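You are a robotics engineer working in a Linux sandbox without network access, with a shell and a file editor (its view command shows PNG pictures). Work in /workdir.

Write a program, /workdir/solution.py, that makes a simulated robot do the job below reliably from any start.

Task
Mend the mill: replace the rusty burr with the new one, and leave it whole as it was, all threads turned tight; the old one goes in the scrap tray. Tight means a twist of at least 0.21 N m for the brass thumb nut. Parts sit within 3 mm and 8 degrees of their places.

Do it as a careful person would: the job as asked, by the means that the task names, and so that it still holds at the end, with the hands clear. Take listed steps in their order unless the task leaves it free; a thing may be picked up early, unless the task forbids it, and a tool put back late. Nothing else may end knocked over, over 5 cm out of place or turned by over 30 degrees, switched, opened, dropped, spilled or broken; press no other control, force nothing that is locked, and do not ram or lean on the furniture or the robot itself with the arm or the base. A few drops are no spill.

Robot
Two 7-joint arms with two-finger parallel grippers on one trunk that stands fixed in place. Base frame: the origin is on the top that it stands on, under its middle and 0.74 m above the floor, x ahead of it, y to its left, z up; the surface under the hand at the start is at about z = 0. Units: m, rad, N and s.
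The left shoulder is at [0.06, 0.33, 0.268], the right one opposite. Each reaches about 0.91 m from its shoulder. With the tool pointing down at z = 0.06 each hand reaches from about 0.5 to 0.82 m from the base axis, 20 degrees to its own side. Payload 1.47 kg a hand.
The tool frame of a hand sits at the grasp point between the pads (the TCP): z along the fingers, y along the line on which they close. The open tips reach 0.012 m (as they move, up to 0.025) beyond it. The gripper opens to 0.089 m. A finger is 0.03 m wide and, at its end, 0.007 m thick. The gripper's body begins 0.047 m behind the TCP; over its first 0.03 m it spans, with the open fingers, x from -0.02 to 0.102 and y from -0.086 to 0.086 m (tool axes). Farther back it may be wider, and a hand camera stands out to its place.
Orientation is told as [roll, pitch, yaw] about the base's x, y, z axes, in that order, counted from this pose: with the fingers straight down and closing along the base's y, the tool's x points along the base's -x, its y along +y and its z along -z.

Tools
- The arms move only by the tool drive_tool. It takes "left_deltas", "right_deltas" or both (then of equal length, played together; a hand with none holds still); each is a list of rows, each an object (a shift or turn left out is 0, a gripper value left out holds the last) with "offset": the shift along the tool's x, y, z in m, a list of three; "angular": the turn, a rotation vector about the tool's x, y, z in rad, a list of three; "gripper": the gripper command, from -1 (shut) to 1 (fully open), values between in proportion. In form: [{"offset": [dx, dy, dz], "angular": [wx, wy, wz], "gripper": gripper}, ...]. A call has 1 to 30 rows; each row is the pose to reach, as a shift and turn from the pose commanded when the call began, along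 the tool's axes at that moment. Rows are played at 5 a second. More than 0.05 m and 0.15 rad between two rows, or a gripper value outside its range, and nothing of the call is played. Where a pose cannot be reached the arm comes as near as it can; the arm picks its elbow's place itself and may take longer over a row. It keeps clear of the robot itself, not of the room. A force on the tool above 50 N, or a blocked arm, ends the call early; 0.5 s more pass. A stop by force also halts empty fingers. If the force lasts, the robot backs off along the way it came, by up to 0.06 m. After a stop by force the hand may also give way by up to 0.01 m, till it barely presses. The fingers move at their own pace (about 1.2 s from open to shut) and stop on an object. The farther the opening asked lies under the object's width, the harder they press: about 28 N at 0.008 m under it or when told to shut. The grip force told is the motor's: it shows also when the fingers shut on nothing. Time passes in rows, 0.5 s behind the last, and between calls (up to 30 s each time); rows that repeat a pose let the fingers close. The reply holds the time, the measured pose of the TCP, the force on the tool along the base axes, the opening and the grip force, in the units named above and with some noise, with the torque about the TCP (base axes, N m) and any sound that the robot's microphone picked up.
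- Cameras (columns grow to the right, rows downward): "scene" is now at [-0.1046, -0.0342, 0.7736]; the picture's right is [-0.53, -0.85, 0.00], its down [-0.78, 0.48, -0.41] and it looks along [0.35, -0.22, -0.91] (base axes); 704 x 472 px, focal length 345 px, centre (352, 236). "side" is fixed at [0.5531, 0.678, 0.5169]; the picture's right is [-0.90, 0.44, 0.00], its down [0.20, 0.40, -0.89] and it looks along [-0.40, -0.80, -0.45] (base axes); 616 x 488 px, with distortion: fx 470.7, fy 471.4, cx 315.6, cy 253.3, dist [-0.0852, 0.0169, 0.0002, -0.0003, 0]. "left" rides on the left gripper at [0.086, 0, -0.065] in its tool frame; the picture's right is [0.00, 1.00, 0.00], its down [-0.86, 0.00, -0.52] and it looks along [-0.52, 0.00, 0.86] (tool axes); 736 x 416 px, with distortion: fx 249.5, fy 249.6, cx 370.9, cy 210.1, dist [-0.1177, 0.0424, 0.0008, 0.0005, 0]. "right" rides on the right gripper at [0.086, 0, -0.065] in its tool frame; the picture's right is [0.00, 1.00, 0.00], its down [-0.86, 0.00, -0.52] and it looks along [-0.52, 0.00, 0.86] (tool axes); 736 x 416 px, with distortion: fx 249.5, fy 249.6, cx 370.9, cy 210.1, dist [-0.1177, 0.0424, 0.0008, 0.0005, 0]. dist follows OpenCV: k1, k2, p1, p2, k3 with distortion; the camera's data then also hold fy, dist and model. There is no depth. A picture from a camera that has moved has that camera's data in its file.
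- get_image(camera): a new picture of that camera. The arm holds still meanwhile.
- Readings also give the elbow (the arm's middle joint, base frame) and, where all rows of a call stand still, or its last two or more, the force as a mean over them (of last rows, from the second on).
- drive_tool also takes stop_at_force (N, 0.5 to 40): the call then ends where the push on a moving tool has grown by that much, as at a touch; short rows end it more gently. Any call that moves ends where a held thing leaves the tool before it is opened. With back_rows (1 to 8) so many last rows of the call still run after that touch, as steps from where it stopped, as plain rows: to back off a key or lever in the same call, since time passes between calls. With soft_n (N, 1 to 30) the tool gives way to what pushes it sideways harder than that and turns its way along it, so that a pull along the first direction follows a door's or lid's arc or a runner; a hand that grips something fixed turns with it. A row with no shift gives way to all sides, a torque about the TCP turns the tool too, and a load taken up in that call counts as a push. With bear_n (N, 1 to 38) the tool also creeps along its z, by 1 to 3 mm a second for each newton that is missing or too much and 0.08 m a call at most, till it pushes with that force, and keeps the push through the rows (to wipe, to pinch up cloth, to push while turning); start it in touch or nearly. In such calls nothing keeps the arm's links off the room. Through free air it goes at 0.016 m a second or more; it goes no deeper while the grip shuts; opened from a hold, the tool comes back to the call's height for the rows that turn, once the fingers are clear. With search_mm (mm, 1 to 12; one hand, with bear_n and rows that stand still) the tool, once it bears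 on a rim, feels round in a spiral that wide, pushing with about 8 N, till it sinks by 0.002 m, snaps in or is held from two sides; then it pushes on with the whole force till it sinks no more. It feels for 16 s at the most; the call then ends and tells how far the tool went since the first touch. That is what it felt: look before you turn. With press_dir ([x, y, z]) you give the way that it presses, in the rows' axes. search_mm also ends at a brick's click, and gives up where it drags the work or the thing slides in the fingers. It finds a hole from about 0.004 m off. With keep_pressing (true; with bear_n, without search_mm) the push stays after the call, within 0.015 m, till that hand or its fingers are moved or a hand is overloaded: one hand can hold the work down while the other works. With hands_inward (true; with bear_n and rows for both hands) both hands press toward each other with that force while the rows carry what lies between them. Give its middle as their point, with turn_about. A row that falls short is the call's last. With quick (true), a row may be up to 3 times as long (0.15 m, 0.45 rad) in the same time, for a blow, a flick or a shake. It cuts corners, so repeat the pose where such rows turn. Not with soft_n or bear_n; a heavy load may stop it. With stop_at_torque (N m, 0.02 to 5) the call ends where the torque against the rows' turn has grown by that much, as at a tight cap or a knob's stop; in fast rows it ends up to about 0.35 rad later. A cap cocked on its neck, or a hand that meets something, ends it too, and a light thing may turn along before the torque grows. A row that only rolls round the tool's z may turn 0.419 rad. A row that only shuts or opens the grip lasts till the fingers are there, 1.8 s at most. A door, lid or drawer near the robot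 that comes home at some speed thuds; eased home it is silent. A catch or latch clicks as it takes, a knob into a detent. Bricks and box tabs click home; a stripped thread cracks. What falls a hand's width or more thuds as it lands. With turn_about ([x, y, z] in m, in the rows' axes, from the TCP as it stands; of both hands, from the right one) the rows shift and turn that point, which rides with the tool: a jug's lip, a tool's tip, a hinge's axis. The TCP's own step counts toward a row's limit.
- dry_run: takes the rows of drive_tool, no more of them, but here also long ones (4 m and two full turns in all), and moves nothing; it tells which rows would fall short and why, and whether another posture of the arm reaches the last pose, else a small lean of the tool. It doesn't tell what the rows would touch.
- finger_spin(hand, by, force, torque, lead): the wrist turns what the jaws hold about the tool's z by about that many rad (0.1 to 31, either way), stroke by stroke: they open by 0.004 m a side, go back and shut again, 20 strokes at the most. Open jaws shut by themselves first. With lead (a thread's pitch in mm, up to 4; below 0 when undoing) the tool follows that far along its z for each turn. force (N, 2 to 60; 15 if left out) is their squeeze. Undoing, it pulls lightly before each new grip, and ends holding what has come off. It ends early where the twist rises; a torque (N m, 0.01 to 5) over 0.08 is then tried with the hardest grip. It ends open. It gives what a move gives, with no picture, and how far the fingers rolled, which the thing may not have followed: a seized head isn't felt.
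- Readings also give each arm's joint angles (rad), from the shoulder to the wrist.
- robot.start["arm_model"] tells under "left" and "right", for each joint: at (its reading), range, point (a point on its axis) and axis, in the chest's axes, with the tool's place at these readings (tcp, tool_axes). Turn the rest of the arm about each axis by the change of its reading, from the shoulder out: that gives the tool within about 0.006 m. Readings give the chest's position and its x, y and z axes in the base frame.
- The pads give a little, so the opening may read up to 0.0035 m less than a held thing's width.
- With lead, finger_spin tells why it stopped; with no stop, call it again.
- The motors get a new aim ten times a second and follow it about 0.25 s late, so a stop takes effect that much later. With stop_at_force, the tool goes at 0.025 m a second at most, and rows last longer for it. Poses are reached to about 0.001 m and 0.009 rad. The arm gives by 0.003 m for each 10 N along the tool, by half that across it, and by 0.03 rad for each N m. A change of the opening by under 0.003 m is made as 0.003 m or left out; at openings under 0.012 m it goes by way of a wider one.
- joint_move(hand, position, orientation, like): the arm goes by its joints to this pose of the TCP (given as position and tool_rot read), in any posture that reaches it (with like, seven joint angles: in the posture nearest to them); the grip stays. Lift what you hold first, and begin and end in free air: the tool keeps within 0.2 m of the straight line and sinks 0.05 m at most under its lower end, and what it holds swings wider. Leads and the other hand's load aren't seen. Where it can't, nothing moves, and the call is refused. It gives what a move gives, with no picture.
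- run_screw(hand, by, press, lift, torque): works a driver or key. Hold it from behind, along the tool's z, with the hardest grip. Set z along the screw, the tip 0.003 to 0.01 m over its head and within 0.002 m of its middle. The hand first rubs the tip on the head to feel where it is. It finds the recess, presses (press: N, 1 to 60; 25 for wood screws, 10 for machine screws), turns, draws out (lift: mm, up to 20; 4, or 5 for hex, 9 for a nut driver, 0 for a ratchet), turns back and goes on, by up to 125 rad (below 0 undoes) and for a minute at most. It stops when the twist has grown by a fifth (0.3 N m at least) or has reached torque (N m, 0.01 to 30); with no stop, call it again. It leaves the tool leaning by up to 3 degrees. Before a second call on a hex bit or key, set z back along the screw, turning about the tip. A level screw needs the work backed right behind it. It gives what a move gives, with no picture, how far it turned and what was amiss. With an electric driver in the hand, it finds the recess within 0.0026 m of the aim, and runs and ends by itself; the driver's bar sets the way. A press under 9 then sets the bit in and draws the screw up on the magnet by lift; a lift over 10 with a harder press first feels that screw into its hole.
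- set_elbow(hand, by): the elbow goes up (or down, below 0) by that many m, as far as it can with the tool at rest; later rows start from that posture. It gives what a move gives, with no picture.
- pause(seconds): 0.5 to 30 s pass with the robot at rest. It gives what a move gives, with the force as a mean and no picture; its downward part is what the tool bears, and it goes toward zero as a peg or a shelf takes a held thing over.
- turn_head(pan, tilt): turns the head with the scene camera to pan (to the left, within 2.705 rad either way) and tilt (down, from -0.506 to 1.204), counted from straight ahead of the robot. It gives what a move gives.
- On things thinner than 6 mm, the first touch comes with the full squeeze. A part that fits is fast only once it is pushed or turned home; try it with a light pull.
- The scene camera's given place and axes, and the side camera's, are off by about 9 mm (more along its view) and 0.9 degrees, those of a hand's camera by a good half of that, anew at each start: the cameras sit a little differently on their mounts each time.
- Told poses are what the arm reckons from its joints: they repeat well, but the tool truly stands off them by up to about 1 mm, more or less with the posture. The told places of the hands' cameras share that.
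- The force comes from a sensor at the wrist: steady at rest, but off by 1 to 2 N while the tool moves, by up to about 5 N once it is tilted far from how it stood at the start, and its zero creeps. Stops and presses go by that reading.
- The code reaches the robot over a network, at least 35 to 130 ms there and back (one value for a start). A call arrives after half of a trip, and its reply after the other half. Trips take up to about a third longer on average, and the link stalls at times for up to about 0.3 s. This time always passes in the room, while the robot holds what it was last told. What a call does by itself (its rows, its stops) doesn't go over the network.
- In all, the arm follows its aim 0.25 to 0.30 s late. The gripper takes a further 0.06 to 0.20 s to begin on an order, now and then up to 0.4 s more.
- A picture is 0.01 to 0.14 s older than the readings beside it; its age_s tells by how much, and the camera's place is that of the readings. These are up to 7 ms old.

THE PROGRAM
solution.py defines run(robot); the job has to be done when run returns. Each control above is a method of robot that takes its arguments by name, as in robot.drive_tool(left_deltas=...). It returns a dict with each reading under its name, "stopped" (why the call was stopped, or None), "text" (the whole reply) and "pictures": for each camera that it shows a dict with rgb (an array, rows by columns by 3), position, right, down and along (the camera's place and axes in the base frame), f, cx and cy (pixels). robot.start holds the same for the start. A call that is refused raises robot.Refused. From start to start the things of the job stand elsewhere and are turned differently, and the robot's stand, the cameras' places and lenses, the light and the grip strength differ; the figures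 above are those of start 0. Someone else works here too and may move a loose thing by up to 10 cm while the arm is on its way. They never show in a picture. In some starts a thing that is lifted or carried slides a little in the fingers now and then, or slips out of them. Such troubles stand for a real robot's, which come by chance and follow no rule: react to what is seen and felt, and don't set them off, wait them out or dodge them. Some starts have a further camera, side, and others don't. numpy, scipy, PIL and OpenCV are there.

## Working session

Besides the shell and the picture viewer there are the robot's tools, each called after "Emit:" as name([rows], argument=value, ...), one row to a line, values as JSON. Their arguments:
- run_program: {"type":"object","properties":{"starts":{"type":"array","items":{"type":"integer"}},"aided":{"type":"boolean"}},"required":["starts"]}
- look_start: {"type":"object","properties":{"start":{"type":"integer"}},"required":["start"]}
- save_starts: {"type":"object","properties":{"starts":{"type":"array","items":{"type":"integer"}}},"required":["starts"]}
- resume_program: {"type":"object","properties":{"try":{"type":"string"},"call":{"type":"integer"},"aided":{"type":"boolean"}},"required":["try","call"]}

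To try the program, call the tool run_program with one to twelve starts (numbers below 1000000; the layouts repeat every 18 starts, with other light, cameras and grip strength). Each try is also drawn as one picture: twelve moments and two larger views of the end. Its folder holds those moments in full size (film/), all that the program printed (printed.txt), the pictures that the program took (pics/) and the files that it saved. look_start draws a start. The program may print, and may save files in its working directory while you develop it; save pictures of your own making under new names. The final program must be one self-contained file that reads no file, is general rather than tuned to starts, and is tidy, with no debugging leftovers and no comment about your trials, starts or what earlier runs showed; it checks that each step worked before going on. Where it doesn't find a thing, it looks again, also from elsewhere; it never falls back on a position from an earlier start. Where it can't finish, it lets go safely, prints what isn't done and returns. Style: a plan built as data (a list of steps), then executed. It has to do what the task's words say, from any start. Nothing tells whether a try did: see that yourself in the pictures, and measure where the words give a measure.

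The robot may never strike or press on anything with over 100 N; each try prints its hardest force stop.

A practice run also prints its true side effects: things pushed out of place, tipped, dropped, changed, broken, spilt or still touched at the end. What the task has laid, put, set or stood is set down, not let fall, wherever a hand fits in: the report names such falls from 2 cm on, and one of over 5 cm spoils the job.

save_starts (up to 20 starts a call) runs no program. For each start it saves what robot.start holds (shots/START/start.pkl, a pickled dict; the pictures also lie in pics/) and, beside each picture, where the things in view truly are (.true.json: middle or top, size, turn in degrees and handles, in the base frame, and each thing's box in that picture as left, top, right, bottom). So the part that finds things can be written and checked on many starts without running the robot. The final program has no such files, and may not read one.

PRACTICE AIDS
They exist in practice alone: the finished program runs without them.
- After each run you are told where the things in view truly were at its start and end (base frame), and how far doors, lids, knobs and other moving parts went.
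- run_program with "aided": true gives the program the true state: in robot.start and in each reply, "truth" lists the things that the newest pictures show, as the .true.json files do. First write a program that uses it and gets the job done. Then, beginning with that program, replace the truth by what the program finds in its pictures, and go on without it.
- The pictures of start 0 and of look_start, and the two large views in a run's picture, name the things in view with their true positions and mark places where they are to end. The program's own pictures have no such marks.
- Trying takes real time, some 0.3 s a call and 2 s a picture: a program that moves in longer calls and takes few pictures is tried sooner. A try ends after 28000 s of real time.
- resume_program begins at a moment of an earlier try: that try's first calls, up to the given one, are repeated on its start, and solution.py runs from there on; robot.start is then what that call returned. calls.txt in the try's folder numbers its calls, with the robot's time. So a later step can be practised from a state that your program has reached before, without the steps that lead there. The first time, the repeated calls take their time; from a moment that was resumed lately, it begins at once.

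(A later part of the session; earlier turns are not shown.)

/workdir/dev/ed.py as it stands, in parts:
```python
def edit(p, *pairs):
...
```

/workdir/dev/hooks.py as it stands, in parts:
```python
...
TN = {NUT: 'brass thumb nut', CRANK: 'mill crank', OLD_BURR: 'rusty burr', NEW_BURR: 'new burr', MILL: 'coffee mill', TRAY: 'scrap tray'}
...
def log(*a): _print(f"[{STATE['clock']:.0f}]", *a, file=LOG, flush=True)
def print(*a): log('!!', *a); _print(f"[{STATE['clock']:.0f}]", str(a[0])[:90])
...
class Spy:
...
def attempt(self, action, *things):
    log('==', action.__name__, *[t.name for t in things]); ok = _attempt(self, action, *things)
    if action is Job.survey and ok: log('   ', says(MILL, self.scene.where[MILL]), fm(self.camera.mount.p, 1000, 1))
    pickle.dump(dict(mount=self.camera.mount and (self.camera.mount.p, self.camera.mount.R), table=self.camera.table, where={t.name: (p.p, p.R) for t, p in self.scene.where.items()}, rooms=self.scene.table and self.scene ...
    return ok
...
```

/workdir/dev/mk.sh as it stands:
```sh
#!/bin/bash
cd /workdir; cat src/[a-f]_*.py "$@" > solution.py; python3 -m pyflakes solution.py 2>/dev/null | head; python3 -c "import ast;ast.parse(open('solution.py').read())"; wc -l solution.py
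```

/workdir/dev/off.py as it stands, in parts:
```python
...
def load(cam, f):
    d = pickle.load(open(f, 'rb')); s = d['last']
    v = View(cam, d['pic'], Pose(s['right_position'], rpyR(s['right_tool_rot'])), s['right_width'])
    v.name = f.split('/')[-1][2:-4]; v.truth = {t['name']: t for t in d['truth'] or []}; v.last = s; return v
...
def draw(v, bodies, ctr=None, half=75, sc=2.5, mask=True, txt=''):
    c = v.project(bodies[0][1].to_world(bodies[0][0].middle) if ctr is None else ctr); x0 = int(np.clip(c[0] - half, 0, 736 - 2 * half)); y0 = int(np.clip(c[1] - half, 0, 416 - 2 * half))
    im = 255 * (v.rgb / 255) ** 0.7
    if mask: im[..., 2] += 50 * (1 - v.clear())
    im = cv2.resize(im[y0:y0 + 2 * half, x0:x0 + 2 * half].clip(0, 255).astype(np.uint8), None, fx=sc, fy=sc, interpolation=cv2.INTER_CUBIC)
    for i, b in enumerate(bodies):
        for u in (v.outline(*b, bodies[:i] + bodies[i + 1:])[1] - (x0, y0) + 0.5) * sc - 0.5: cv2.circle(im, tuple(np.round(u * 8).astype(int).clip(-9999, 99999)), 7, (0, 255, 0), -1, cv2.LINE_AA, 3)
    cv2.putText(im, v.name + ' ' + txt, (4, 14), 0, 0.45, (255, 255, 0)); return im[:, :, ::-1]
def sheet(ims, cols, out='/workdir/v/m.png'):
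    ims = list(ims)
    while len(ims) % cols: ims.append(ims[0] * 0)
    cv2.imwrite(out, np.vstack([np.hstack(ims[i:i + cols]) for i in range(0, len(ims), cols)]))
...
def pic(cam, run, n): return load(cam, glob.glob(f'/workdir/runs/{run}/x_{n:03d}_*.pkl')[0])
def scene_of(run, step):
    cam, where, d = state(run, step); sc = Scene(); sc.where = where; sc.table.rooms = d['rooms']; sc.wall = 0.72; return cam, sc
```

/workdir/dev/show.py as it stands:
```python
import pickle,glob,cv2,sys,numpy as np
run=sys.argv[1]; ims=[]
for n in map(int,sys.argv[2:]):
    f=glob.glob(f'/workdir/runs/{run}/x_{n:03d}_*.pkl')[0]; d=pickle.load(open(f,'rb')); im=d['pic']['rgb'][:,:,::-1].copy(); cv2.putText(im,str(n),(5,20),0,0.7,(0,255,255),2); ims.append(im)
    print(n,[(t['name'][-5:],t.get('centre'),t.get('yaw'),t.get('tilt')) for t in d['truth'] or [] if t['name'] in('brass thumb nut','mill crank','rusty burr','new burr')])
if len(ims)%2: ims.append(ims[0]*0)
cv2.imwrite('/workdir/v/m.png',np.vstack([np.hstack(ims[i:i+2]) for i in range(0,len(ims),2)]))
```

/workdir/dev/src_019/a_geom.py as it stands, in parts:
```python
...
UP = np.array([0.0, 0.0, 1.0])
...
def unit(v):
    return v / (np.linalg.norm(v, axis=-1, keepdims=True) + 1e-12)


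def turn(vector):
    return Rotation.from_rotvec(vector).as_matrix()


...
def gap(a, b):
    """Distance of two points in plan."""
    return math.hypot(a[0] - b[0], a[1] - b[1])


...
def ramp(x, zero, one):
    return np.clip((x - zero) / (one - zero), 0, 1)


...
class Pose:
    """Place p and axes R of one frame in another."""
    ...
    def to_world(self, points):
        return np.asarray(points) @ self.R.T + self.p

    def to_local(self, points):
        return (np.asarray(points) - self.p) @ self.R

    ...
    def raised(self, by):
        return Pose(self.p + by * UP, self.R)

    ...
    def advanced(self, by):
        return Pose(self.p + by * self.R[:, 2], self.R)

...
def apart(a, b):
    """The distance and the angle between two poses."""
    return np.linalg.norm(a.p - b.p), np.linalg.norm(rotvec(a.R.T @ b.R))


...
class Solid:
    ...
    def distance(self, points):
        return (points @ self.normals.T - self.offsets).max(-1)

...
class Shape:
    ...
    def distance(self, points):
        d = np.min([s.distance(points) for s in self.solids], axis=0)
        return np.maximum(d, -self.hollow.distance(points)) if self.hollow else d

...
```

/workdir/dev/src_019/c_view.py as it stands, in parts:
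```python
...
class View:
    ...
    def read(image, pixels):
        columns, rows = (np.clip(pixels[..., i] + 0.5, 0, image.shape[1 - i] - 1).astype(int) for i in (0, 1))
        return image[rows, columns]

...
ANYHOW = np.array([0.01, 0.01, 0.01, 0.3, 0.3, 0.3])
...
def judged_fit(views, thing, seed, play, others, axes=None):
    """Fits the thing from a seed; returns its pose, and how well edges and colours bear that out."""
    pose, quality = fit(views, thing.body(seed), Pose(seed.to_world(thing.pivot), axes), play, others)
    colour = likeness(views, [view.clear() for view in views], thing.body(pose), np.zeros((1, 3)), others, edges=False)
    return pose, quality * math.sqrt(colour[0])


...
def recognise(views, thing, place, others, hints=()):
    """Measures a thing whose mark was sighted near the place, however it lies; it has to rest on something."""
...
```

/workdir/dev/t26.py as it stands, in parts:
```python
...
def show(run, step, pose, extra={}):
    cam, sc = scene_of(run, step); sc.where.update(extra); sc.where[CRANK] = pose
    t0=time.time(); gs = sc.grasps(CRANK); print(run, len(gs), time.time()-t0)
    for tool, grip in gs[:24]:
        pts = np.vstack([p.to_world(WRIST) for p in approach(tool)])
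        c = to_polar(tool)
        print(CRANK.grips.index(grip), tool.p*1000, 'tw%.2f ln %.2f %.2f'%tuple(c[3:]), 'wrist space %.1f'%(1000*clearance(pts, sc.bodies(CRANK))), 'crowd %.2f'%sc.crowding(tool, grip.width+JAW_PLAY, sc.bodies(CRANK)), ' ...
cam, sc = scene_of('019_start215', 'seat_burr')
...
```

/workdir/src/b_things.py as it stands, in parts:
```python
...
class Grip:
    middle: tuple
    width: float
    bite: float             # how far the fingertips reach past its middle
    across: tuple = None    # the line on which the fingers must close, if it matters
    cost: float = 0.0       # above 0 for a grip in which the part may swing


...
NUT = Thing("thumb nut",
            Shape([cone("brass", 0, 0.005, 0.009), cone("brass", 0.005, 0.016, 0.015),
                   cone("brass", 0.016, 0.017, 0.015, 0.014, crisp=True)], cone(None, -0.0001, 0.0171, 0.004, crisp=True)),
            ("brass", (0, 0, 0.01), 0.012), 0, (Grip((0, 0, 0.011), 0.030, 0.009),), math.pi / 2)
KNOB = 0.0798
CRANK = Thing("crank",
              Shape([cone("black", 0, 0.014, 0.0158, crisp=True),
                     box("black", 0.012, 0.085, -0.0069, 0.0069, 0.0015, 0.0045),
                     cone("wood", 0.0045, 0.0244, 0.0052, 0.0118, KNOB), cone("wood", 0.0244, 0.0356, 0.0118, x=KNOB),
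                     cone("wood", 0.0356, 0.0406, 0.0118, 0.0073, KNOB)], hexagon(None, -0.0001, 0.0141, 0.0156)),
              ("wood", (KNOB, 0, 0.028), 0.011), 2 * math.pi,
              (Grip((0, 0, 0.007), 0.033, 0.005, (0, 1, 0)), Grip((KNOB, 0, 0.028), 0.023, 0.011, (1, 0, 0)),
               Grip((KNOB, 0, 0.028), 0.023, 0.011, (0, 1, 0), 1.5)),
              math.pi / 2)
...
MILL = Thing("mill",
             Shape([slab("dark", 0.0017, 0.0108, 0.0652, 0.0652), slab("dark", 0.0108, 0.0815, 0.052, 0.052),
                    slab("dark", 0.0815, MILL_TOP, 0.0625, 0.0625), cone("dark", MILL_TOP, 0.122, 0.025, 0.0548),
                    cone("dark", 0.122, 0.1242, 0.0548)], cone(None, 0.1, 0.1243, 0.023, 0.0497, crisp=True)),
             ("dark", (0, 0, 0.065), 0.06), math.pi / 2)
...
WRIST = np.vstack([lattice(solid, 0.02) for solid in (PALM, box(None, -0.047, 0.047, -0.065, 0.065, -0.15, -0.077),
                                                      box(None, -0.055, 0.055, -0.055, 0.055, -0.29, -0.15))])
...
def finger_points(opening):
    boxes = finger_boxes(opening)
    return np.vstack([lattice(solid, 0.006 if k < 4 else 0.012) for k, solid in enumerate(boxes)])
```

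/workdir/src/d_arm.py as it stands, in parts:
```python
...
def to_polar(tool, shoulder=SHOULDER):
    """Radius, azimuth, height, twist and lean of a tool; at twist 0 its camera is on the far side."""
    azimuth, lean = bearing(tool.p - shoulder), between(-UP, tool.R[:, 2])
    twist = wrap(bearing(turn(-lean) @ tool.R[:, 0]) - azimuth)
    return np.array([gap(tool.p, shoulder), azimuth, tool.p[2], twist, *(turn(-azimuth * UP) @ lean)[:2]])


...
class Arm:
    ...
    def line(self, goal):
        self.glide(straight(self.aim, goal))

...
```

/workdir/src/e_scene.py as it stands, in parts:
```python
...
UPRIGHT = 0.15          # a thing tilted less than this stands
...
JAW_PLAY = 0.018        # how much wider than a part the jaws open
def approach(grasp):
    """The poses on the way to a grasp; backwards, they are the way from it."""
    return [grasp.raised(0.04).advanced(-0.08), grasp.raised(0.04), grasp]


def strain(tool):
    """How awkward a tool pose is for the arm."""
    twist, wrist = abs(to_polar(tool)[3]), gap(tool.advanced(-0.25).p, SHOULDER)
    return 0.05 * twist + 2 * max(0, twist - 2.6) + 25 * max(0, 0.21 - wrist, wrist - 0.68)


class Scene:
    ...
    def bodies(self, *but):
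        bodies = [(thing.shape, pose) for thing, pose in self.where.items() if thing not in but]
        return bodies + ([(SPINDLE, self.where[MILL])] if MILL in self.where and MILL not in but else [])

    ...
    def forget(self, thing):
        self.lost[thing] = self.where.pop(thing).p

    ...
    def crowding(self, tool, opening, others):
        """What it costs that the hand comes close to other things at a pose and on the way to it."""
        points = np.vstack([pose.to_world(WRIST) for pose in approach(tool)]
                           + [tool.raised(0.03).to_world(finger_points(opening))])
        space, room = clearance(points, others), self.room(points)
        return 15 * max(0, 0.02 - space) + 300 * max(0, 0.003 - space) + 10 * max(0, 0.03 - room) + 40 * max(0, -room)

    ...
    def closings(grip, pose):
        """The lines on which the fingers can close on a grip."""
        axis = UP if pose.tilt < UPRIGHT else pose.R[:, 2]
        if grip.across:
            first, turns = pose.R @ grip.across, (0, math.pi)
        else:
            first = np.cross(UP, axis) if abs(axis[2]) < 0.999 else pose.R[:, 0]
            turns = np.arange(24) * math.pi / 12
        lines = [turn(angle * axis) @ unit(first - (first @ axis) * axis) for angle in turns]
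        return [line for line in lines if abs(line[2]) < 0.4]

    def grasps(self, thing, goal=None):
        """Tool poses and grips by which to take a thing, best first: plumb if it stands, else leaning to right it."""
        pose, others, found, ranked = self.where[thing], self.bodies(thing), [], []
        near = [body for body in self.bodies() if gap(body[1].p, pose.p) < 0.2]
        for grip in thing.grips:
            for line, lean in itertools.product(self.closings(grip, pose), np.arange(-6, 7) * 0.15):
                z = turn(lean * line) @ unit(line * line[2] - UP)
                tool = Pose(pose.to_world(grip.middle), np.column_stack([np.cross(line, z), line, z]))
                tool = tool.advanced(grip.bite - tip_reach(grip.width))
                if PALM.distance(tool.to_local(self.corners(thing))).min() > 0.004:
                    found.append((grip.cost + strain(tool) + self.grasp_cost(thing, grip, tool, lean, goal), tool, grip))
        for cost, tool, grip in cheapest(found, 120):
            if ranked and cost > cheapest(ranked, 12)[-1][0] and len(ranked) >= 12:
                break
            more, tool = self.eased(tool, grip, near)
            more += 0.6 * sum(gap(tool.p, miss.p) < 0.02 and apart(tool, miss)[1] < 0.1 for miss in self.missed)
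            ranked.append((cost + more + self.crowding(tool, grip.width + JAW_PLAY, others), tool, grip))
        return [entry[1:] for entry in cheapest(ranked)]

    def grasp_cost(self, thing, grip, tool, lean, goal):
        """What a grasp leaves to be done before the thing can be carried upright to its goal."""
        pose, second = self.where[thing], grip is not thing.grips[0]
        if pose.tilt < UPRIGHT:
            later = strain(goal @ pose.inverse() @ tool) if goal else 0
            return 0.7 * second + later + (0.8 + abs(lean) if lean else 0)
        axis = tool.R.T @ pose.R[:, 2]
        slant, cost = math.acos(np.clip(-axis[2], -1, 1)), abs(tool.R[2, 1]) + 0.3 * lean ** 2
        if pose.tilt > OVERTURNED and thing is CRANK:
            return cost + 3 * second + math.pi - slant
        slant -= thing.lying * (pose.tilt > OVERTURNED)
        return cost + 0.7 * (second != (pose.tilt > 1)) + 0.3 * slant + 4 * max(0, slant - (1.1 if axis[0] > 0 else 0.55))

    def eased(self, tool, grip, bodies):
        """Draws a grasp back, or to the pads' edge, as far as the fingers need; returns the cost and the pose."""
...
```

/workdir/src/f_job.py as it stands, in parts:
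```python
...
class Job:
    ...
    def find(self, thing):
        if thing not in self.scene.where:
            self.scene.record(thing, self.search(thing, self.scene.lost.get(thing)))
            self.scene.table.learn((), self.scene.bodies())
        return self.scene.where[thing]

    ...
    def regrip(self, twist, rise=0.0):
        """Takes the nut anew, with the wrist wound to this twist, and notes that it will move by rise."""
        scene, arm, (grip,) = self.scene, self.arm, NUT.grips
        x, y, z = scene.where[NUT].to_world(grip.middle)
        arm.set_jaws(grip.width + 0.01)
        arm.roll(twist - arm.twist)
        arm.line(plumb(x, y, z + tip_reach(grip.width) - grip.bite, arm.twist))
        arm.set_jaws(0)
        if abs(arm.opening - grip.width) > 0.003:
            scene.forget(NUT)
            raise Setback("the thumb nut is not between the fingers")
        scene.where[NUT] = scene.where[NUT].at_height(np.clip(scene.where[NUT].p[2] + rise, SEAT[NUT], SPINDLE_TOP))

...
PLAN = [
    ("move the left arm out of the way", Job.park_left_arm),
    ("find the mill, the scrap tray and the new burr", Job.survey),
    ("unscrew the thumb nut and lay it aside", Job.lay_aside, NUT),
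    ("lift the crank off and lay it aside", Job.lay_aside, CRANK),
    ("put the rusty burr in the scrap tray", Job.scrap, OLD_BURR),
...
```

```bash
cd /workdir; export OMP_NUM_THREADS=1; ls runs/026_start208 | grep -v '^x_' ; ls runs/026_start208/film; cat > dev/t27.py <<'E'
exec(open('/workdir/dev/off.py').read())
cam, sc = scene_of('026_start208', 'survey'); sc.where.pop(NUT); sc.where.pop(CRANK)
v = pic(cam, '026_start208', 38); print(v.tool.p, v.tool.R, v.last['right_force'], v.last['right_torque'], v.last['right_elbow'], v.last['right_joint angles'])
vs=[pic(cam,'026_start208',n) for n in (42,43,44)]
pose, cr = recognise(vs, CRANK, np.array([0.228,-0.184,0.14]), sc.bodies(CRANK)); print(pose.p*1000, pose.yaw, pose.tilt, cr)
pickle.dump((pose.p,pose.R), open('/workdir/dev/p208b.pkl','wb'))
sc.where[CRANK] = pose
for nm, pts in (('fingers', finger_points(0.041)), ('wrist', WRIST)):
    P = v.tool.to_world(pts)
    for t in sc.where: 
        d = t.shape.distance(sc.where[t].to_local(P)); print(nm, t.name, '%.1f'%(d.min()*1000), pts[d.argmin()]*1000)
print(sc.where[MILL].p)
sheet([draw(v, sc.bodies(), ctr=pose.to_world((0.04,0,0)), half=200, sc=2)],1)
E
python3 dev/t27.py
```

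```text
calls.txt
film
film.png
log.txt
pics
printed.txt
solution.py
state_empty_hand.pkl
state_lay_aside.pkl
state_park_left_arm.pkl
state_survey.pkl
state_withdraw.pkl
00_0s.png
01_23s.png
02_77s.png
03_105s.png
04_131s.png
05_190s.png
06_263s.png
07_446s.png
08_625s.png
09_805s.png
10_1129s.png
11_1213s.png
[ 0.2 -0.2  0.2] [[-0.7  0.5  0.6]
 [ 0.5  0.8 -0.1]
 [-0.6  0.2 -0.8]] [-3.6, 1.4, 2.3] [0.04, -0.04, 0.1] [0.0028, -0.5432, 0.467] [1.354, -1.011, 0.195, 3.009, -0.48, 1.264, -0.92]
[ 261.6 -103.6  125.8] -2.0986665767432164 0.05831694061846415 0.11466308282214188
fingers mill 22.2 [ 16.  -27.5  24. ]
fingers rusty burr 7.5 [10.7 20.5 24. ]
fingers scrap tray 132.9 [  0.  -20.5  24. ]
fingers new burr 198.9 [-16.  -27.5  24. ]
fingers crank 3.6 [-5.3 20.5 24. ]
wrist mill 37.7 [104.  -9. -47.]
wrist rusty burr 56.6 [ 15.4  -9.  -47. ]
wrist scrap tray 182.7 [ 15.4 -27.  -47. ]
wrist new burr 209.5 [-47. -65. -77.]
wrist crank 49.9 [ 33.1   9.  -47. ]
[ 0.2 -0.2  0. ]
```

View /workdir/runs/026_start208/film/08_625s.png

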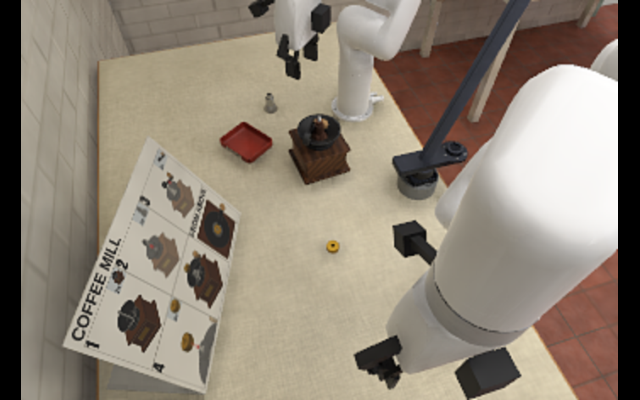

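View /workdir/v/m.png

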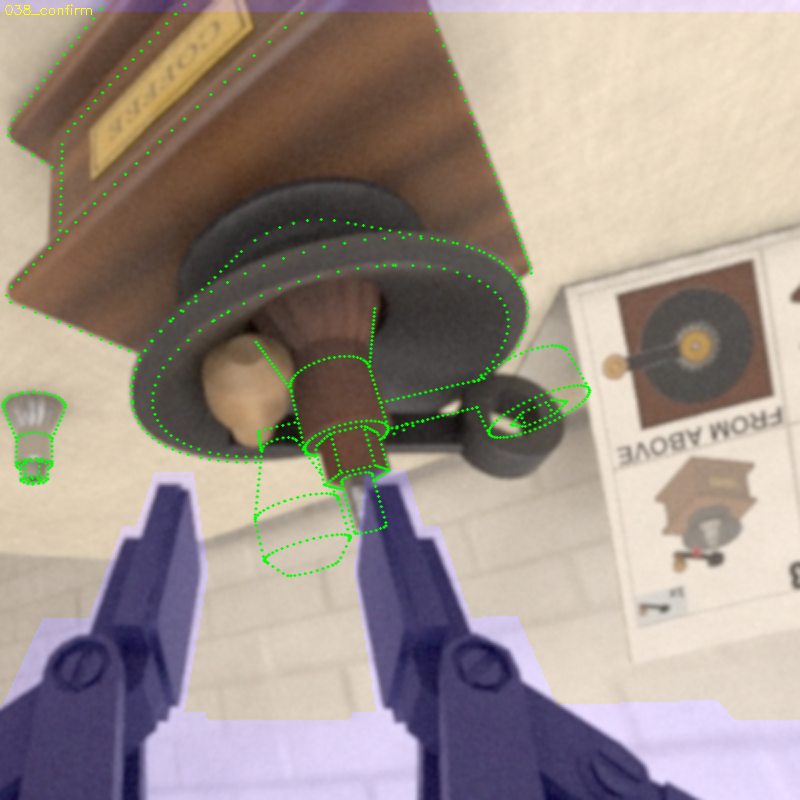

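```bash
cd /workdir; grep -n -E '!!|==' runs/026_start224/log.txt | cut -c1-150 | head -30; cat dev/e13.py | head -50
```

```text
2:[0] == park_left_arm
4:[5] == survey
25:[40] == lay_aside thumb nut
86:[171] !! setback: the part slipped in the fingers
144:[265] == lay_aside crank
145:[265] == scrap rusty burr
170:[293] == seat_burr new burr
197:[328] == seat_crank
223:[364] == start_nut
234:[378] !! setback: the part slipped in the fingers
302:[507] !! setback: the thumb nut is not to be seen
368:[630] !! setback: the thumb nut is not to be seen
438:[682] !! setback: the arm cannot get there
482:[689] !! setback: the arm cannot get there
526:[696] !! setback: the arm cannot get there
570:[702] !! setback: the arm cannot get there
614:[709] !! setback: the arm cannot get there
658:[716] !! setback: the arm cannot get there
702:[722] !! setback: the arm cannot get there
703:[722] == empty_hand
705:[723] == withdraw
707:[724] !! Not done: start the thumb nut on its thread; screw the thumb nut tight; check that the mill is whole; take the hand away


def run(robot):
    arm = Arm(robot, "right")
    def tr():
        t = {t['name']: t for t in robot.get_image(camera='right')['truth']}
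        return " ".join(f"{n[:5]}:{[round(c*1000) for c in t[n]['centre']]} y{t[n]['yaw']}" for n in ('coffee mill', 'brass thumb nut') if n in t)
    def say(k, r):
        arm.note(r)
        print(k, r['clock'], np.round(arm.tool.p * 1000, 1), r['right_force'], r['right_torque'][2], (r['stopped'] or '')[:60], r['text'][:150] if k == 0 else '')
    print(tr(), robot.start['right_force'], robot.start['right_position'], robot.start['clock'])
    for k in range(2):
        say(k, robot.drive_tool(right_deltas=[{}] * 5, bear_n=5, press_dir=[0, 0, -1]))
        say('p', robot.pause(seconds=0.5))
    print('   ', tr())
```

```bash
cd /workdir; sed -n '226,236p;395,402p;425,442p' runs/026_start224/log.txt | cut -c1-230; python3 dev/show.py 026_start224 $(grep -n 'pic' runs/026_start224/log.txt | awk -F: '$1>368 && $1<400' | sed -E 's/.*pic ([0-9]+).*/\1/' | head -4)
```

```text
[368]   #192 pic 37 confirm
[368]     track thumb nut (265,55,15) y150 t90 err(-0.4,0.0,0.1,0.0,-0.2) credit 0.77 0.1s
[372]   #193 touch/16 p(275.4,71.1,71.5) tw-0.04 ln(0.02,0.45) F(0.5,0.1,0.2) Tz-0.01 w47.7 q3=-0.1 
[372]   #194 pic 38 confirm
[372]     track thumb nut (265,55,15) y151 t90 err(-0.4,-0.1,0.1,0.0,-0.2) credit 0.75 0.1s
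[375]   #195 touch/9 p(274.6,71.1,31.7) tw-0.02 ln(0.01,0.45) F(0.8,0.0,0.2) Tz-0.04 w47.7 q3=-0.1 
[376]   #196 set_jaws/1 p(274.8,71.3,31.8) tw-0.02 ln(0.01,0.45) F(0.4,-0.2,-0.1) Tz-0.03 w29.1 q3=-0.1 
[378]   #197 touch/6 p(274.8,71.1,61.9) tw-0.02 ln(0.01,0.45) F(0.6,0.0,-0.1) Tz-0.03 w0.0 q3=-0.1 S 6: the held thing left the tool; the commanded pose is now
[378] !! setback: the part slipped in the fingers
[379]   #198 set_jaws/1 p(274.8,71.1,61.6) tw-0.02 ln(0.01,0.45) F(0.6,0.0,0.0) Tz-0.03 w0.0 q3=-0.1 
[380]   #199 set_jaws/1 p(274.8,71.0,61.5) tw-0.02 ln(0.01,0.45) F(0.7,0.1,-0.1) Tz-0.03 w49.9 q3=-0.1 
[671]     recognise thumb nut (62,12,15) y-6 t90 err(0.6,-0.2,-0.4,0.0,-0.2) credit 0.31 1.5s
[671]   #398 dry right hand would fall short: row 8, 9 (row 8: the arm would meet the robot's body; short by 0.033 m and 0.0 rad; no clear posture reaches the last pose from here)
[671]   #399 dry right hand would fall short: row 6, 7, 8, 9 (row 6: the arm would meet the robot's body; short by 0.011 m and 0.0 rad; no clear posture reaches the last pose from here)
[671]   #400 dry right hand would fall short: row 8, 9 (row 8: the arm would meet the robot's body; short by 0.031 m and 0.0 rad; no clear posture reaches the last pose from here)
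[671]   #401 dry right hand would fall short: row 8, 9 (row 8: the arm would meet the robot's body; short by 0.079 m and 0.0 rad; no clear posture reaches the last pose from here)
[671]   #402 dry right hand would fall short: row 8, 9 (row 8: the arm would meet the robot's body; short by 0.028 m and 0.0 rad; no clear posture reaches the last pose from here)
[671]   #403 dry right hand would fall short: row 6, 7, 8, 9 (row 6: the arm would meet the robot's body; short by 0.05 m and 0.0 rad; no clear posture reaches the last pose from here)
[671]   #404 dry right hand would fall short: row 9, 10 (row 9: the arm would meet the robot's body; short by 0.065 m and 0.0 rad; no clear posture reaches the last pose from here)
[671]   #427 dry right hand would fall short: row 7, 8, 9, 10 (row 7: the arm would meet the robot's body; short by 0.085 m and 0.0 rad; no clear posture reaches the last pose from here)
[671]   #428 dry right hand would fall short: row 12, 13, 14, 15, 16, 17, 18, 19 (row 12: the arm would meet the robot's body; short by 0.013 m and 0.175 rad; no clear posture reaches the
[671]   #429 dry right hand would fall short: row 9, 10 (row 9: the arm would meet the robot's body; short by 0.08 m and 0.0 rad; no clear posture reaches the last pose from here)
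[671]   #430 dry right hand would fall short: row 9, 10, 11, 12, 13, 14, 15, 16, 17, 18 (row 9: the arm would meet the robot's body; short by 0.001 m and 0.227 rad; no clear posture reach
[671]   #431 dry right hand would fall short: row 16, 17, 18, 19 (row 16: the arm would meet the other arm; short by 0.026 m and 0.0 rad; no clear posture reaches the last pose from here)
[671]   #432 dry right hand would fall short: row 9, 10 (row 9: the arm would meet the robot's body; short by 0.034 m and 0.0 rad; no clear posture reaches the last pose from here)
[671]   #433 dry right hand would fall short: row 8, 9, 10 (row 8: joint 2, 4 at its end (1 is at the shoulder); short by 0.033 m and 0.0 rad; no clear posture reaches the last pose from 
[671]   #434 dry right hand would fall short: row 9, 10, 11 (row 9: joint 1, 4 at its end (1 is at the shoulder); short by 0.058 m and 0.0 rad; no clear posture reaches the last pose from
[671]   #435 dry right hand would fall short: row 17, 18 (row 17: the arm would meet the robot's body; short by 0.031 m and 0.0 rad; no clear posture reaches the last pose from here)
[671]   #436 dry right hand would fall short: row 9, 10, 11, 12, 15, 16, 17 (row 9: the arm would meet the robot's body; short by 0.025 m and 0.105 rad; no clear posture reaches the last 
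[671]   #437 dry right hand would fall short: row 8, 9, 10 (row 8: joint 2, 4 at its end (1 is at the shoulder); short by 0.031 m and 0.0 rad; no clear posture reaches the last pose from 
[681]   #438 go/14 p(60.4,2.5,379.9) tw0.00 ln(0.00,-0.00) F(0.0,-0.1,-0.1) Tz0.0 w85.9 q3=-0.1 
[682]   #439 straighten/0 p(60.2,2.5,379.4) tw0.00 ln(0.00,-0.00) F(0.0,-0.1,0.0) Tz-0.01 w85.9 q3=-0.0 
[682] !! setback: the arm cannot get there
[683]   #440 set_jaws/1 p(60.3,2.5,379.4) tw0.00 ln(0.00,-0.00) F(0.0,-0.1,0.0) Tz0.0 w88.7 q3=-0.0 
[683]   #441 dry right hand would fall short: row 5, 6 (row 5: the arm would meet the robot's body; short by 0.033 m and 0.0 rad; no clear posture reaches the last pose from here)
[683]   #442 dry right hand would fall short: row 4, 5, 6, 7 (row 4: the arm would meet the robot's body; short by 0.052 m and 0.0 rad; no clear posture reaches the last pose from here)
[683]   #443 dry right hand would fall short: row 5, 6 (row 5: the arm would meet the robot's body; short by 0.031 m and 0.0 rad; no clear posture reaches the last pose from here)
90 [(' burr', [0.118, -0.13, 0.123], 143.0, 0), ('crank', [0.112, -0.17, 0.158], -97.0, 5), ('b nut', [0.061, 0.004, 0.015], -3.0, 90), (' burr', [0.241, -0.392, 0.033], 178.0, 0)]
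91 [(' burr', [0.118, -0.13, 0.123], 143.0, 0), ('crank', [0.112, -0.17, 0.158], -97.0, 5), ('b nut', [0.061, 0.004, 0.015], -3.0, 90), (' burr', [0.241, -0.392, 0.033], 178.0, 0)]
92 [(' burr', [0.118, -0.13, 0.123], 143.0, 0), ('crank', [0.112, -0.17, 0.158], -97.0, 5), ('b nut', [0.061, 0.004, 0.015], -3.0, 90), (' burr', [0.241, -0.392, 0.033], 178.0, 0)]
93 [(' burr', [0.118, -0.13, 0.123], 143.0, 0), ('crank', [0.112, -0.17, 0.158], -97.0, 5), ('b nut', [0.061, 0.004, 0.015], -3.0, 90), (' burr', [0.241, -0.392, 0.033], 178.0, 0)]
```

View /workdir/v/m.png

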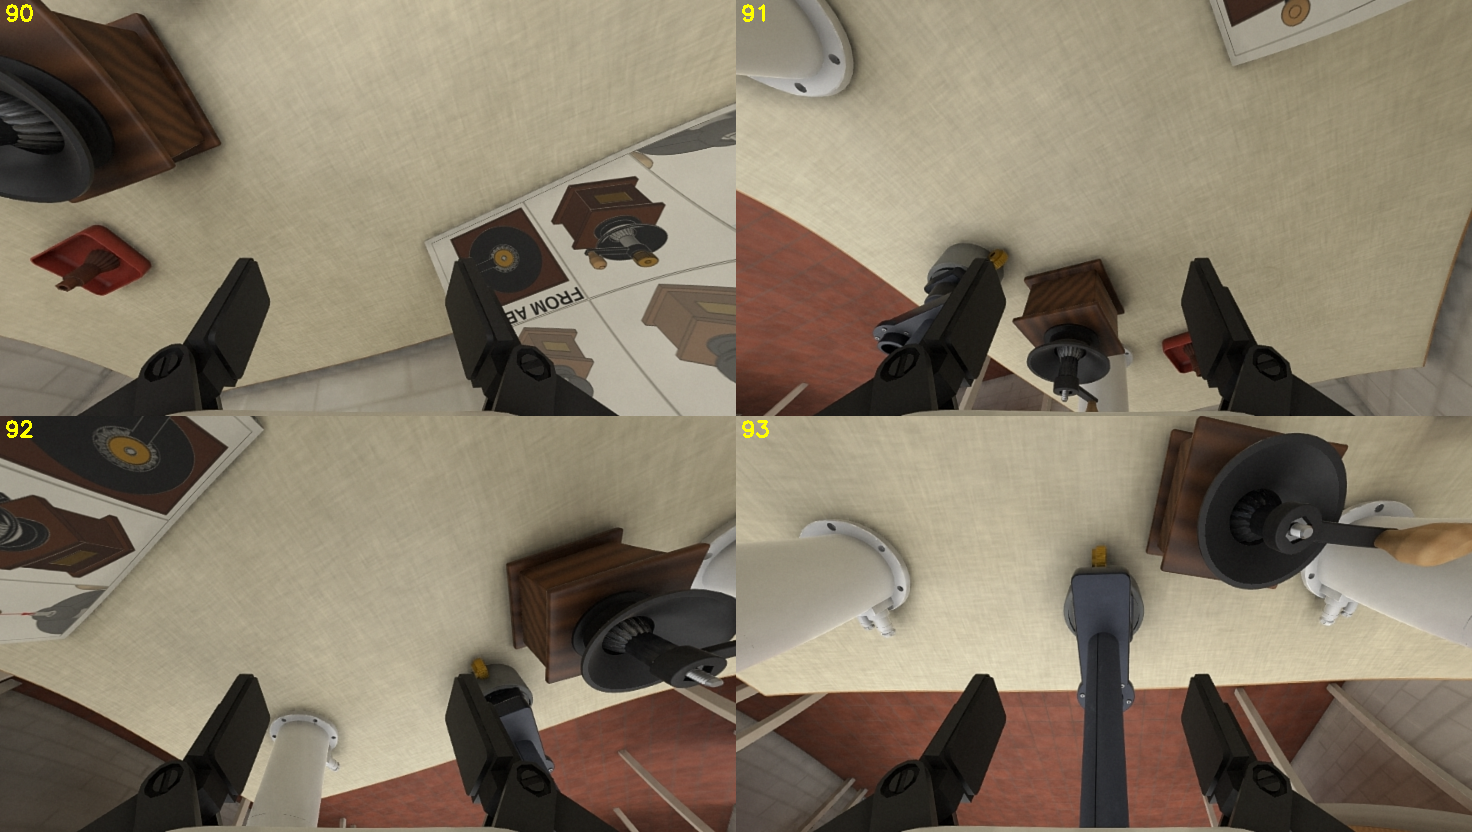

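```bash
cd /workdir; export OMP_NUM_THREADS=1; rm -rf dev/src_026; cp -r src dev/src_026; cat dev/ed.py; python3 - <<'E'
import sys; sys.path.insert(0,'dev')
from ed import edit
edit('b_things.py' if False else 'b_things.py', 
 ('''0, (Grip((0, 0, 0.011), 0.030, 0.009),), math.pi / 2)''', '''0,
            (Grip((0, 0, 0.011), 0.030, 0.009), Grip((0, 0, 0.0085), 0.017, 0.011, (0, 0, 1), 0.5)), math.pi / 2)'''),
 ('''Grip((KNOB, 0, 0.028), 0.023, 0.011, (0, 1, 0), 1.5)),''', '''Grip((KNOB, 0, 0.028), 0.023, 0.011, (0, 1, 0), 1.5), Grip((0, 0, 0.007), 0.014, 0.011, (0, 0, 1), 0.5)),'''),
 ('''# above 0 for a grip in which the part may swing''', '''# above 0 for a grip that is only a makeshift'''))
edit('e_scene.py',
 (('''        axis = UP if pose.tilt < UPRIGHT else pose.R[:, 2]
        if grip.across:''', '''        return [line for line in lines if abs(line[2]) < 0.4]'''),
 '''        R = turn(pose.yaw * UP) if pose.tilt < UPRIGHT else pose.R
        if grip.across:
            lines = [side * R @ grip.across for side in (1, -1)]
        else:
            first = unit(np.cross(UP, R[:, 2])) if abs(R[2, 2]) < 0.999 else R[:, 0]
            lines = [turn(angle * R[:, 2]) @ first for angle in np.arange(24) * math.pi / 12]
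'''),
 ('''        points = np.vstack([pose.to_world(WRIST) for pose in approach(tool)]
                           + [tool.raised(0.03).to_world(finger_points(opening))])
''', '''        way, fingers = approach(tool), finger_points(opening)
        points = np.vstack([pose.to_world(WRIST) for pose in way]
                           + [pose.to_world(fingers) for pose in (way[1].advanced(-0.03), way[1], tool.raised(0.025))])
'''),
 ('''0.6 * sum(gap(tool.p, miss.p) < 0.02 and apart(tool, miss)[1] < 0.1 for miss in self.missed)''',
  '''sum(0.6 * ramp(apart(tool, miss)[1], 0.8, 0) for miss in self.missed if gap(tool.p, miss.p) < 0.03)'''),
 ('''1.1 if axis[0] > 0 else 0.55''', '''0.55 if axis[0] < -0.01 else 1.1'''))
edit('f_job.py', ('''scene, arm, (grip,) = self.scene, self.arm, NUT.grips''', '''scene, arm, grip = self.scene, self.arm, NUT.grips[0]'''))
E
sed -n '/def closings/,/def grasps/p' src/e_scene.py
cat > dev/t28.py <<'E'
exec(open('/workdir/dev/off.py').read())
def show(sc, thing, n=14):
    t0=time.time(); gs = sc.grasps(thing); print(len(gs), time.time()-t0)
    for tool, grip in gs[:n]:
        c = to_polar(tool)
        print(thing.grips.index(grip), tool.p*1000, 'tw%.2f ln %.2f %.2f'%tuple(c[3:]), 'crowd %.2f'%sc.crowding(tool, grip.width+JAW_PLAY, sc.bodies(thing)), 'cost %.2f'%sc.grasp_cost(thing, grip, tool, 0, None), 'strain %.2f'%strain(tool), 'eased %.2f'%sc.eased(tool, grip, sc.bodies())[0])
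cam, sc = scene_of('026_start208', 'lay_aside'); print(sc.where.keys().__len__(), [t.name for t in sc.where])
sc.where.pop(CRANK, None)
vs=[pic(cam,'026_start208',n) for n in (42,43,44)]
seed = Pose((0.269,-0.117,0.140), turn(math.radians(-121)*UP) @ turn([math.radians(-99),0,0]))
seed2 = Pose((0.269,-0.117,0.140), turn(math.radians(-121)*UP) @ turn([math.radians(99),0,0]))
pose, cr = max((judged_fit(vs, CRANK, s, ANYHOW, sc.bodies()) for s in (seed, seed2)), key=lambda p: p[1]); print(pose.p*1000, pose.yaw, pose.tilt, cr)
sc.where[CRANK] = pose; show(sc, CRANK)
cam, sc = scene_of('026_start224', 'start_nut'); print([t.name for t in sc.where]); print(sc.where[NUT].p*1000, sc.where[NUT].R[:,2]); show(sc, NUT, 40)
E
python3 dev/t28.py
```

```text
def edit(p, *pairs):
    p='/workdir/src/'+p if '/' not in p else p
    s=open(p).read()
    for a,b in pairs:
        if isinstance(a,tuple):
            i=s.index(a[0]); j=s.index(a[1],i) if a[1] else len(s); s=s[:i]+b+s[j:]
        else:
            assert s.count(a)==1,(p,a,s.count(a)); s=s.replace(a,b)
    open(p,'w').write(s)
    def closings(grip, pose):
        """The lines on which the fingers can close on a grip."""
        R = turn(pose.yaw * UP) if pose.tilt < UPRIGHT else pose.R
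        if grip.across:
            lines = [side * R @ grip.across for side in (1, -1)]
        else:
            first = unit(np.cross(UP, R[:, 2])) if abs(R[2, 2]) < 0.999 else R[:, 0]
            lines = [turn(angle * R[:, 2]) @ first for angle in np.arange(24) * math.pi / 12]
        return [line for line in lines if abs(line[2]) < 0.4]

    def grasps(self, thing, goal=None):
5 ['mill', 'rusty burr', 'scrap tray', 'new burr', 'thumb nut']
[ 269.2 -116.7  139.6] -2.114568875986852 1.7021965187799466 0.22965343862157186
25 1.3860552310943604
3 [ 261.6 -112.2  152.7] tw0.21 ln -0.13 -0.03 crowd 0.00 cost 2.49 strain 0.01 eased 0.00
3 [ 262.7 -110.4  152.5] tw0.20 ln -0.16 0.12 crowd 0.00 cost 2.49 strain 0.01 eased 0.00
3 [ 263.9 -108.7  152.1] tw0.19 ln -0.19 0.27 crowd 0.00 cost 2.49 strain 0.01 eased 0.00
3 [ 260.6 -114.   152.5] tw0.22 ln -0.10 -0.17 crowd 0.00 cost 2.49 strain 0.01 eased 0.10
3 [ 264.9 -107.   151.3] tw0.17 ln -0.21 0.42 crowd 0.00 cost 2.49 strain 0.01 eased 0.05
3 [ 259.6 -115.8  152.1] tw0.23 ln -0.06 -0.32 crowd 0.00 cost 2.49 strain 0.01 eased 0.14
3 [ 266.4 -104.4  151.9] tw0.16 ln -0.23 0.57 crowd 0.00 cost 2.49 strain 0.01 eased 0.00
3 [ 267.  -104.2  149. ] tw0.15 ln -0.26 0.71 crowd 0.03 cost 2.49 strain 0.01 eased 0.05
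3 [ 269.2 -100.2  149.9] tw0.14 ln -0.27 0.87 crowd 0.00 cost 2.49 strain 0.01 eased 0.00
1 [ 197.5 -166.1  150.9] tw1.74 ln -0.60 -0.06 crowd 2.04 cost 0.38 strain 0.09 eased 1.19
3 [ 261.6 -112.2  152.7] tw-2.93 ln -0.13 -0.03 crowd 0.00 cost 2.49 strain 0.81 eased 0.00
3 [ 262.7 -110.4  152.5] tw-2.94 ln -0.16 0.12 crowd 0.00 cost 2.49 strain 0.84 eased 0.00
3 [ 260.6 -114.   152.5] tw-2.92 ln -0.10 -0.17 crowd 0.00 cost 2.49 strain 0.79 eased 0.10
3 [ 259.6 -115.8  152.1] tw-2.91 ln -0.06 -0.32 crowd 0.08 cost 2.49 strain 0.77 eased 0.14
['mill', 'scrap tray', 'rusty burr', 'new burr', 'crank', 'thumb nut']
[62.4 12.2 15.1] [-0.1 -1.   0. ]
75 1.352393388748169
1 [66.4  3.4 30.6] tw-1.65 ln 0.30 -0.02 crowd 0.73 cost 2.36 strain 0.08 eased 0.00
1 [73.   2.7 31.8] tw-1.63 ln 0.60 -0.03 crowd 0.65 cost 2.36 strain 0.08 eased 0.00
1 [63.7  3.6 29.2] tw-1.66 ln 0.15 -0.01 crowd 1.09 cost 2.36 strain 0.08 eased 0.00
1 [69.5  3.1 31.5] tw-1.64 ln 0.45 -0.03 crowd 0.88 cost 2.36 strain 0.08 eased 0.00
1 [70.6  2.9 29.9] tw1.50 ln 0.90 -0.06 crowd 1.12 cost 2.36 strain 0.08 eased 0.00
1 [76.7  2.4 31.4] tw1.52 ln 0.75 -0.03 crowd 1.26 cost 2.36 strain 0.08 eased 0.00
1 [61.6  3.8 29.4] tw-1.66 ln 0.00 0.00 crowd 1.88 cost 2.36 strain 0.08 eased 0.00
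1 [73.   2.7 31.8] tw1.51 ln 0.60 -0.03 crowd 1.51 cost 2.36 strain 0.08 eased 0.00
1 [69.5  3.1 31.5] tw1.50 ln 0.45 -0.03 crowd 2.29 cost 2.36 strain 0.08 eased 0.00
1 [66.4  3.4 30.6] tw1.49 ln 0.30 -0.02 crowd 2.57 cost 2.36 strain 0.07 eased 0.00
1 [59.5  4.  29.2] tw-1.67 ln -0.15 0.02 crowd 2.78 cost 2.36 strain 0.08 eased 0.00
1 [63.7  3.6 29.2] tw1.48 ln 0.15 -0.01 crowd 3.03 cost 2.36 strain 0.07 eased 0.00
1 [61.6  3.8 29.4] tw1.48 ln 0.00 0.00 crowd 3.21 cost 2.36 strain 0.07 eased 0.00
1 [56.8  4.3 30.6] tw-1.68 ln -0.30 0.03 crowd 3.15 cost 2.36 strain 0.08 eased 0.00
1 [53.7  4.6 31.5] tw-1.69 ln -0.45 0.05 crowd 3.08 cost 2.36 strain 0.08 eased 0.00
1 [53.7  4.6 31.5] tw1.46 ln -0.45 0.05 crowd 3.11 cost 2.36 strain 0.07 eased 0.00
1 [56.8  4.3 30.6] tw1.46 ln -0.30 0.03 crowd 3.24 cost 2.36 strain 0.07 eased 0.00
0 [66.1 -2.1 34. ] tw-0.10 ln 0.25 -0.17 crowd 1.30 cost 4.86 strain 0.00 eased 0.00
1 [76.7  2.4 31.4] tw-1.62 ln 0.75 -0.03 crowd 2.87 cost 2.36 strain 0.08 eased 0.00
0 [61.1 -1.1 30.7] tw-0.09 ln -0.01 -0.15 crowd 1.82 cost 4.60 strain 0.00 eased 0.00
1 [50.2  4.9 31.8] tw-1.70 ln -0.59 0.08 crowd 3.14 cost 2.36 strain 0.08 eased 0.00
0 [65.9  0.8 32.3] tw-0.08 ln 0.26 -0.02 crowd 0.89 cost 5.50 strain 0.00 eased 0.00
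1 [59.5  4.  29.2] tw1.47 ln -0.15 0.02 crowd 3.59 cost 2.36 strain 0.07 eased 0.00
1 [50.2  4.9 31.8] tw1.44 ln -0.59 0.08 crowd 3.21 cost 2.36 strain 0.07 eased 0.00
0 [60.9 -3.4 30.2] tw-0.09 ln -0.03 -0.30 crowd 2.68 cost 3.95 strain 0.00 eased 0.00
0 [61.4  1.3 30.9] tw-0.09 ln 0.00 0.00 crowd 1.62 cost 5.24 strain 0.00 eased 0.00
1 [46.5  5.3 31.4] tw-1.71 ln -0.74 0.11 crowd 3.40 cost 2.36 strain 0.09 eased 0.00
0 [60.6 -6.4 31.1] tw-0.10 ln -0.04 -0.45 crowd 3.55 cost 3.31 strain 0.00 eased 0.00
1 [52.6  4.7 29.9] tw-1.69 ln -0.89 0.11 crowd 3.50 cost 2.36 strain 0.08 eased 0.00
0 [67.3  7.2 35.2] tw3.10 ln 0.28 0.28 crowd 1.03 cost 4.59 strain 1.17 eased 0.03
0 [66.1 -5.6 35.2] tw-0.12 ln 0.23 -0.32 crowd 2.60 cost 4.21 strain 0.01 eased 0.03
0 [61.6  3.6 30.7] tw-0.09 ln 0.01 0.15 crowd 1.59 cost 5.89 strain 0.00 eased 0.00
0 [66.7  3.7 34. ] tw3.08 ln 0.27 0.13 crowd 2.25 cost 3.95 strain 1.12 eased 0.00
0 [61.8  5.9 30.2] tw3.05 ln 0.03 0.30 crowd 2.36 cost 4.33 strain 1.05 eased 0.00
0 [55.4 -4.6 35.2] tw-0.07 ln -0.29 -0.27 crowd 3.36 cost 4.21 strain 0.00 eased 0.03
0 [61.4  1.3 30.9] tw3.05 ln -0.00 0.00 crowd 3.88 cost 3.04 strain 1.05 eased 0.00
0 [54.8 -8.5 35.8] tw-0.05 ln -0.29 -0.42 crowd 4.03 cost 3.57 strain 0.00 eased 0.10
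0 [61.6  3.6 30.7] tw3.05 ln 0.01 0.15 crowd 3.46 cost 3.69 strain 1.05 eased 0.00
0 [56.  -1.2 34. ] tw-0.09 ln -0.27 -0.12 crowd 3.16 cost 4.86 strain 0.00 eased 0.00
0 [56.6  4.7 34. ] tw3.01 ln -0.24 0.18 crowd 3.18 cost 3.95 strain 0.98 eased 0.00
```

```bash
cd /workdir; cat > dev/e14.py <<'E'


# resume experiment: rebuilds the job from a saved state and goes on with the plan
import os
RESUME = {208: ('026_start208', 'lay_aside', 3, CRANK, (0.269, -0.117, 0)), 224: ('026_start224', 'start_nut', 7, NUT, (0.27, 0.07, 0))}
def run(robot):
    robot = Spy(robot); folder, step, first, lost, near = RESUME[int(os.getcwd().split('start')[-1])]
    d = pickle.load(open(f'/workdir/runs/{folder}/state_{step}.pkl', 'rb')); job = Job(robot); BY = {t.name: t for t in TN}
    job.camera.mount = Pose(*d['mount']); job.camera.table = d['table']; sc = job.scene
    sc.where = {BY[k]: Pose(*v) for k, v in d['where'].items()}; sc.table.rooms = d['rooms']; sc.wall = 0.72
    sc.table.seen[:] = 3; sc.table.votes[:] = 3 * (d['rooms'].ravel() > 0)
    if lost is CRANK: sc.where[CRANK] = Pose((0.269, -0.117, 0.140), turn(math.radians(-121) * UP) @ turn([math.radians(99), 0, 0])); sc.forget(CRANK); job.find(CRANK)
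    try:
        for _, action, *things in PLAN[first:]:
            if not job.attempt(action, *things): _print('FAILED', action.__name__); break
    except Exception: log(traceback.format_exc()); _print('EXC', traceback.format_exc()[-300:])
E
dev/mk.sh dev/hooks.py dev/e14.py; sed -n '174,180p' runs/026_start208/calls.txt | cut -c1-120
```

```text
1649 solution.py
174 450.8 s get_image
175 450.9 s dry_run
176 453.0 s drive_tool
177 453.1 s get_image
178 481.6 s dry_run
179 482.7 s drive_tool
180 486.5 s drive_tool
```

Emit:
resume_program(try="026_start208", call=176, aided=true)

```text
start 208: the program ran to its end; ended at 860 s after 183 calls; force stops 0; side effects: none; picture: runs/027_start208/film.png
truly, at the start (base frame, m): coffee mill middle [0.22, -0.151, 0.083], turned -85.0 degrees; new burr middle [0.297, -0.397, 0.029], turned -163.0 degrees; mill crank middle [0.224, -0.19, 0.161], turned -85.0 degrees; brass thumb nut middle [0.22, -0.151, 0.162], turned -85.0 degrees; rusty burr middle [0.22, -0.151, 0.123], turned -85.0 degrees; scrap top [0.396, -0.268, 0.004], turned 124.0 degrees; leaflet middle [0.618, 0.123, 0.133], turned -110.0 degrees; scrap tray middle [0.396, -0.268, 0.013], turned 124.0 degrees
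truly, at the end (base frame, m): coffee mill middle [0.22, -0.151, 0.083], turned -85.0 degrees; new burr middle [0.22, -0.15, 0.123], turned -84.0 degrees; mill crank middle [0.223, -0.189, 0.161], turned -86.0 degrees; brass thumb nut middle [0.22, -0.151, 0.162], turned -159.0 degrees; rusty burr middle [0.397, -0.269, 0.033], turned -126.0 degrees; scrap top [0.396, -0.268, 0.004], turned 124.0 degrees; scrap tray middle [0.396, -0.268, 0.013], turned 124.0 degrees
```

Emit:
resume_program(try="026_start224", call=439, aided=true)

```text
start 224: the program ran to its end; ended at 907 s after 294 calls; force stops 0; side effects: none; picture: runs/028_start224/film.png
truly, at the start (base frame, m): coffee mill middle [0.118, -0.13, 0.083], turned -100.0 degrees; new burr middle [0.25, -0.256, 0.029], turned 115.0 degrees; mill crank middle [0.111, -0.168, 0.161], turned -100.0 degrees; brass thumb nut middle [0.118, -0.13, 0.162], turned -100.0 degrees; rusty burr middle [0.118, -0.13, 0.123], turned -100.0 degrees; scrap top [0.24, -0.39, 0.004], turned -90.0 degrees; scrap tray middle [0.24, -0.39, 0.013], turned -90.0 degrees
truly, at the end (base frame, m): coffee mill middle [0.118, -0.13, 0.083], turned -100.0 degrees; new burr middle [0.118, -0.13, 0.123], turned 143.0 degrees; mill crank middle [0.112, -0.17, 0.158], turned -97.0 degrees; brass thumb nut middle [0.061, 0.004, 0.015], turned -3.0 degrees; rusty burr middle [0.241, -0.392, 0.033], turned 178.0 degrees; scrap top [0.24, -0.39, 0.004], turned -90.0 degrees; scrap tray middle [0.24, -0.39, 0.013], turned -90.0 degrees
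[694] setback: the fingers did not get hold of the thumb nut
[723] setback: the arm cannot get there
[736] setback: the thumb nut is not where it was
[768] setback: the arm cannot get there
[782] setback: the thumb nut is not where it was
[816] setback: the thumb nut is not where it was
[850] setback: the arm cannot get there
[862] setback: the thumb nut is not where it was
[894] setback: the right hand did not get where it should
[907] setback: the thumb nut is not where it was
FAILED start_nut
```

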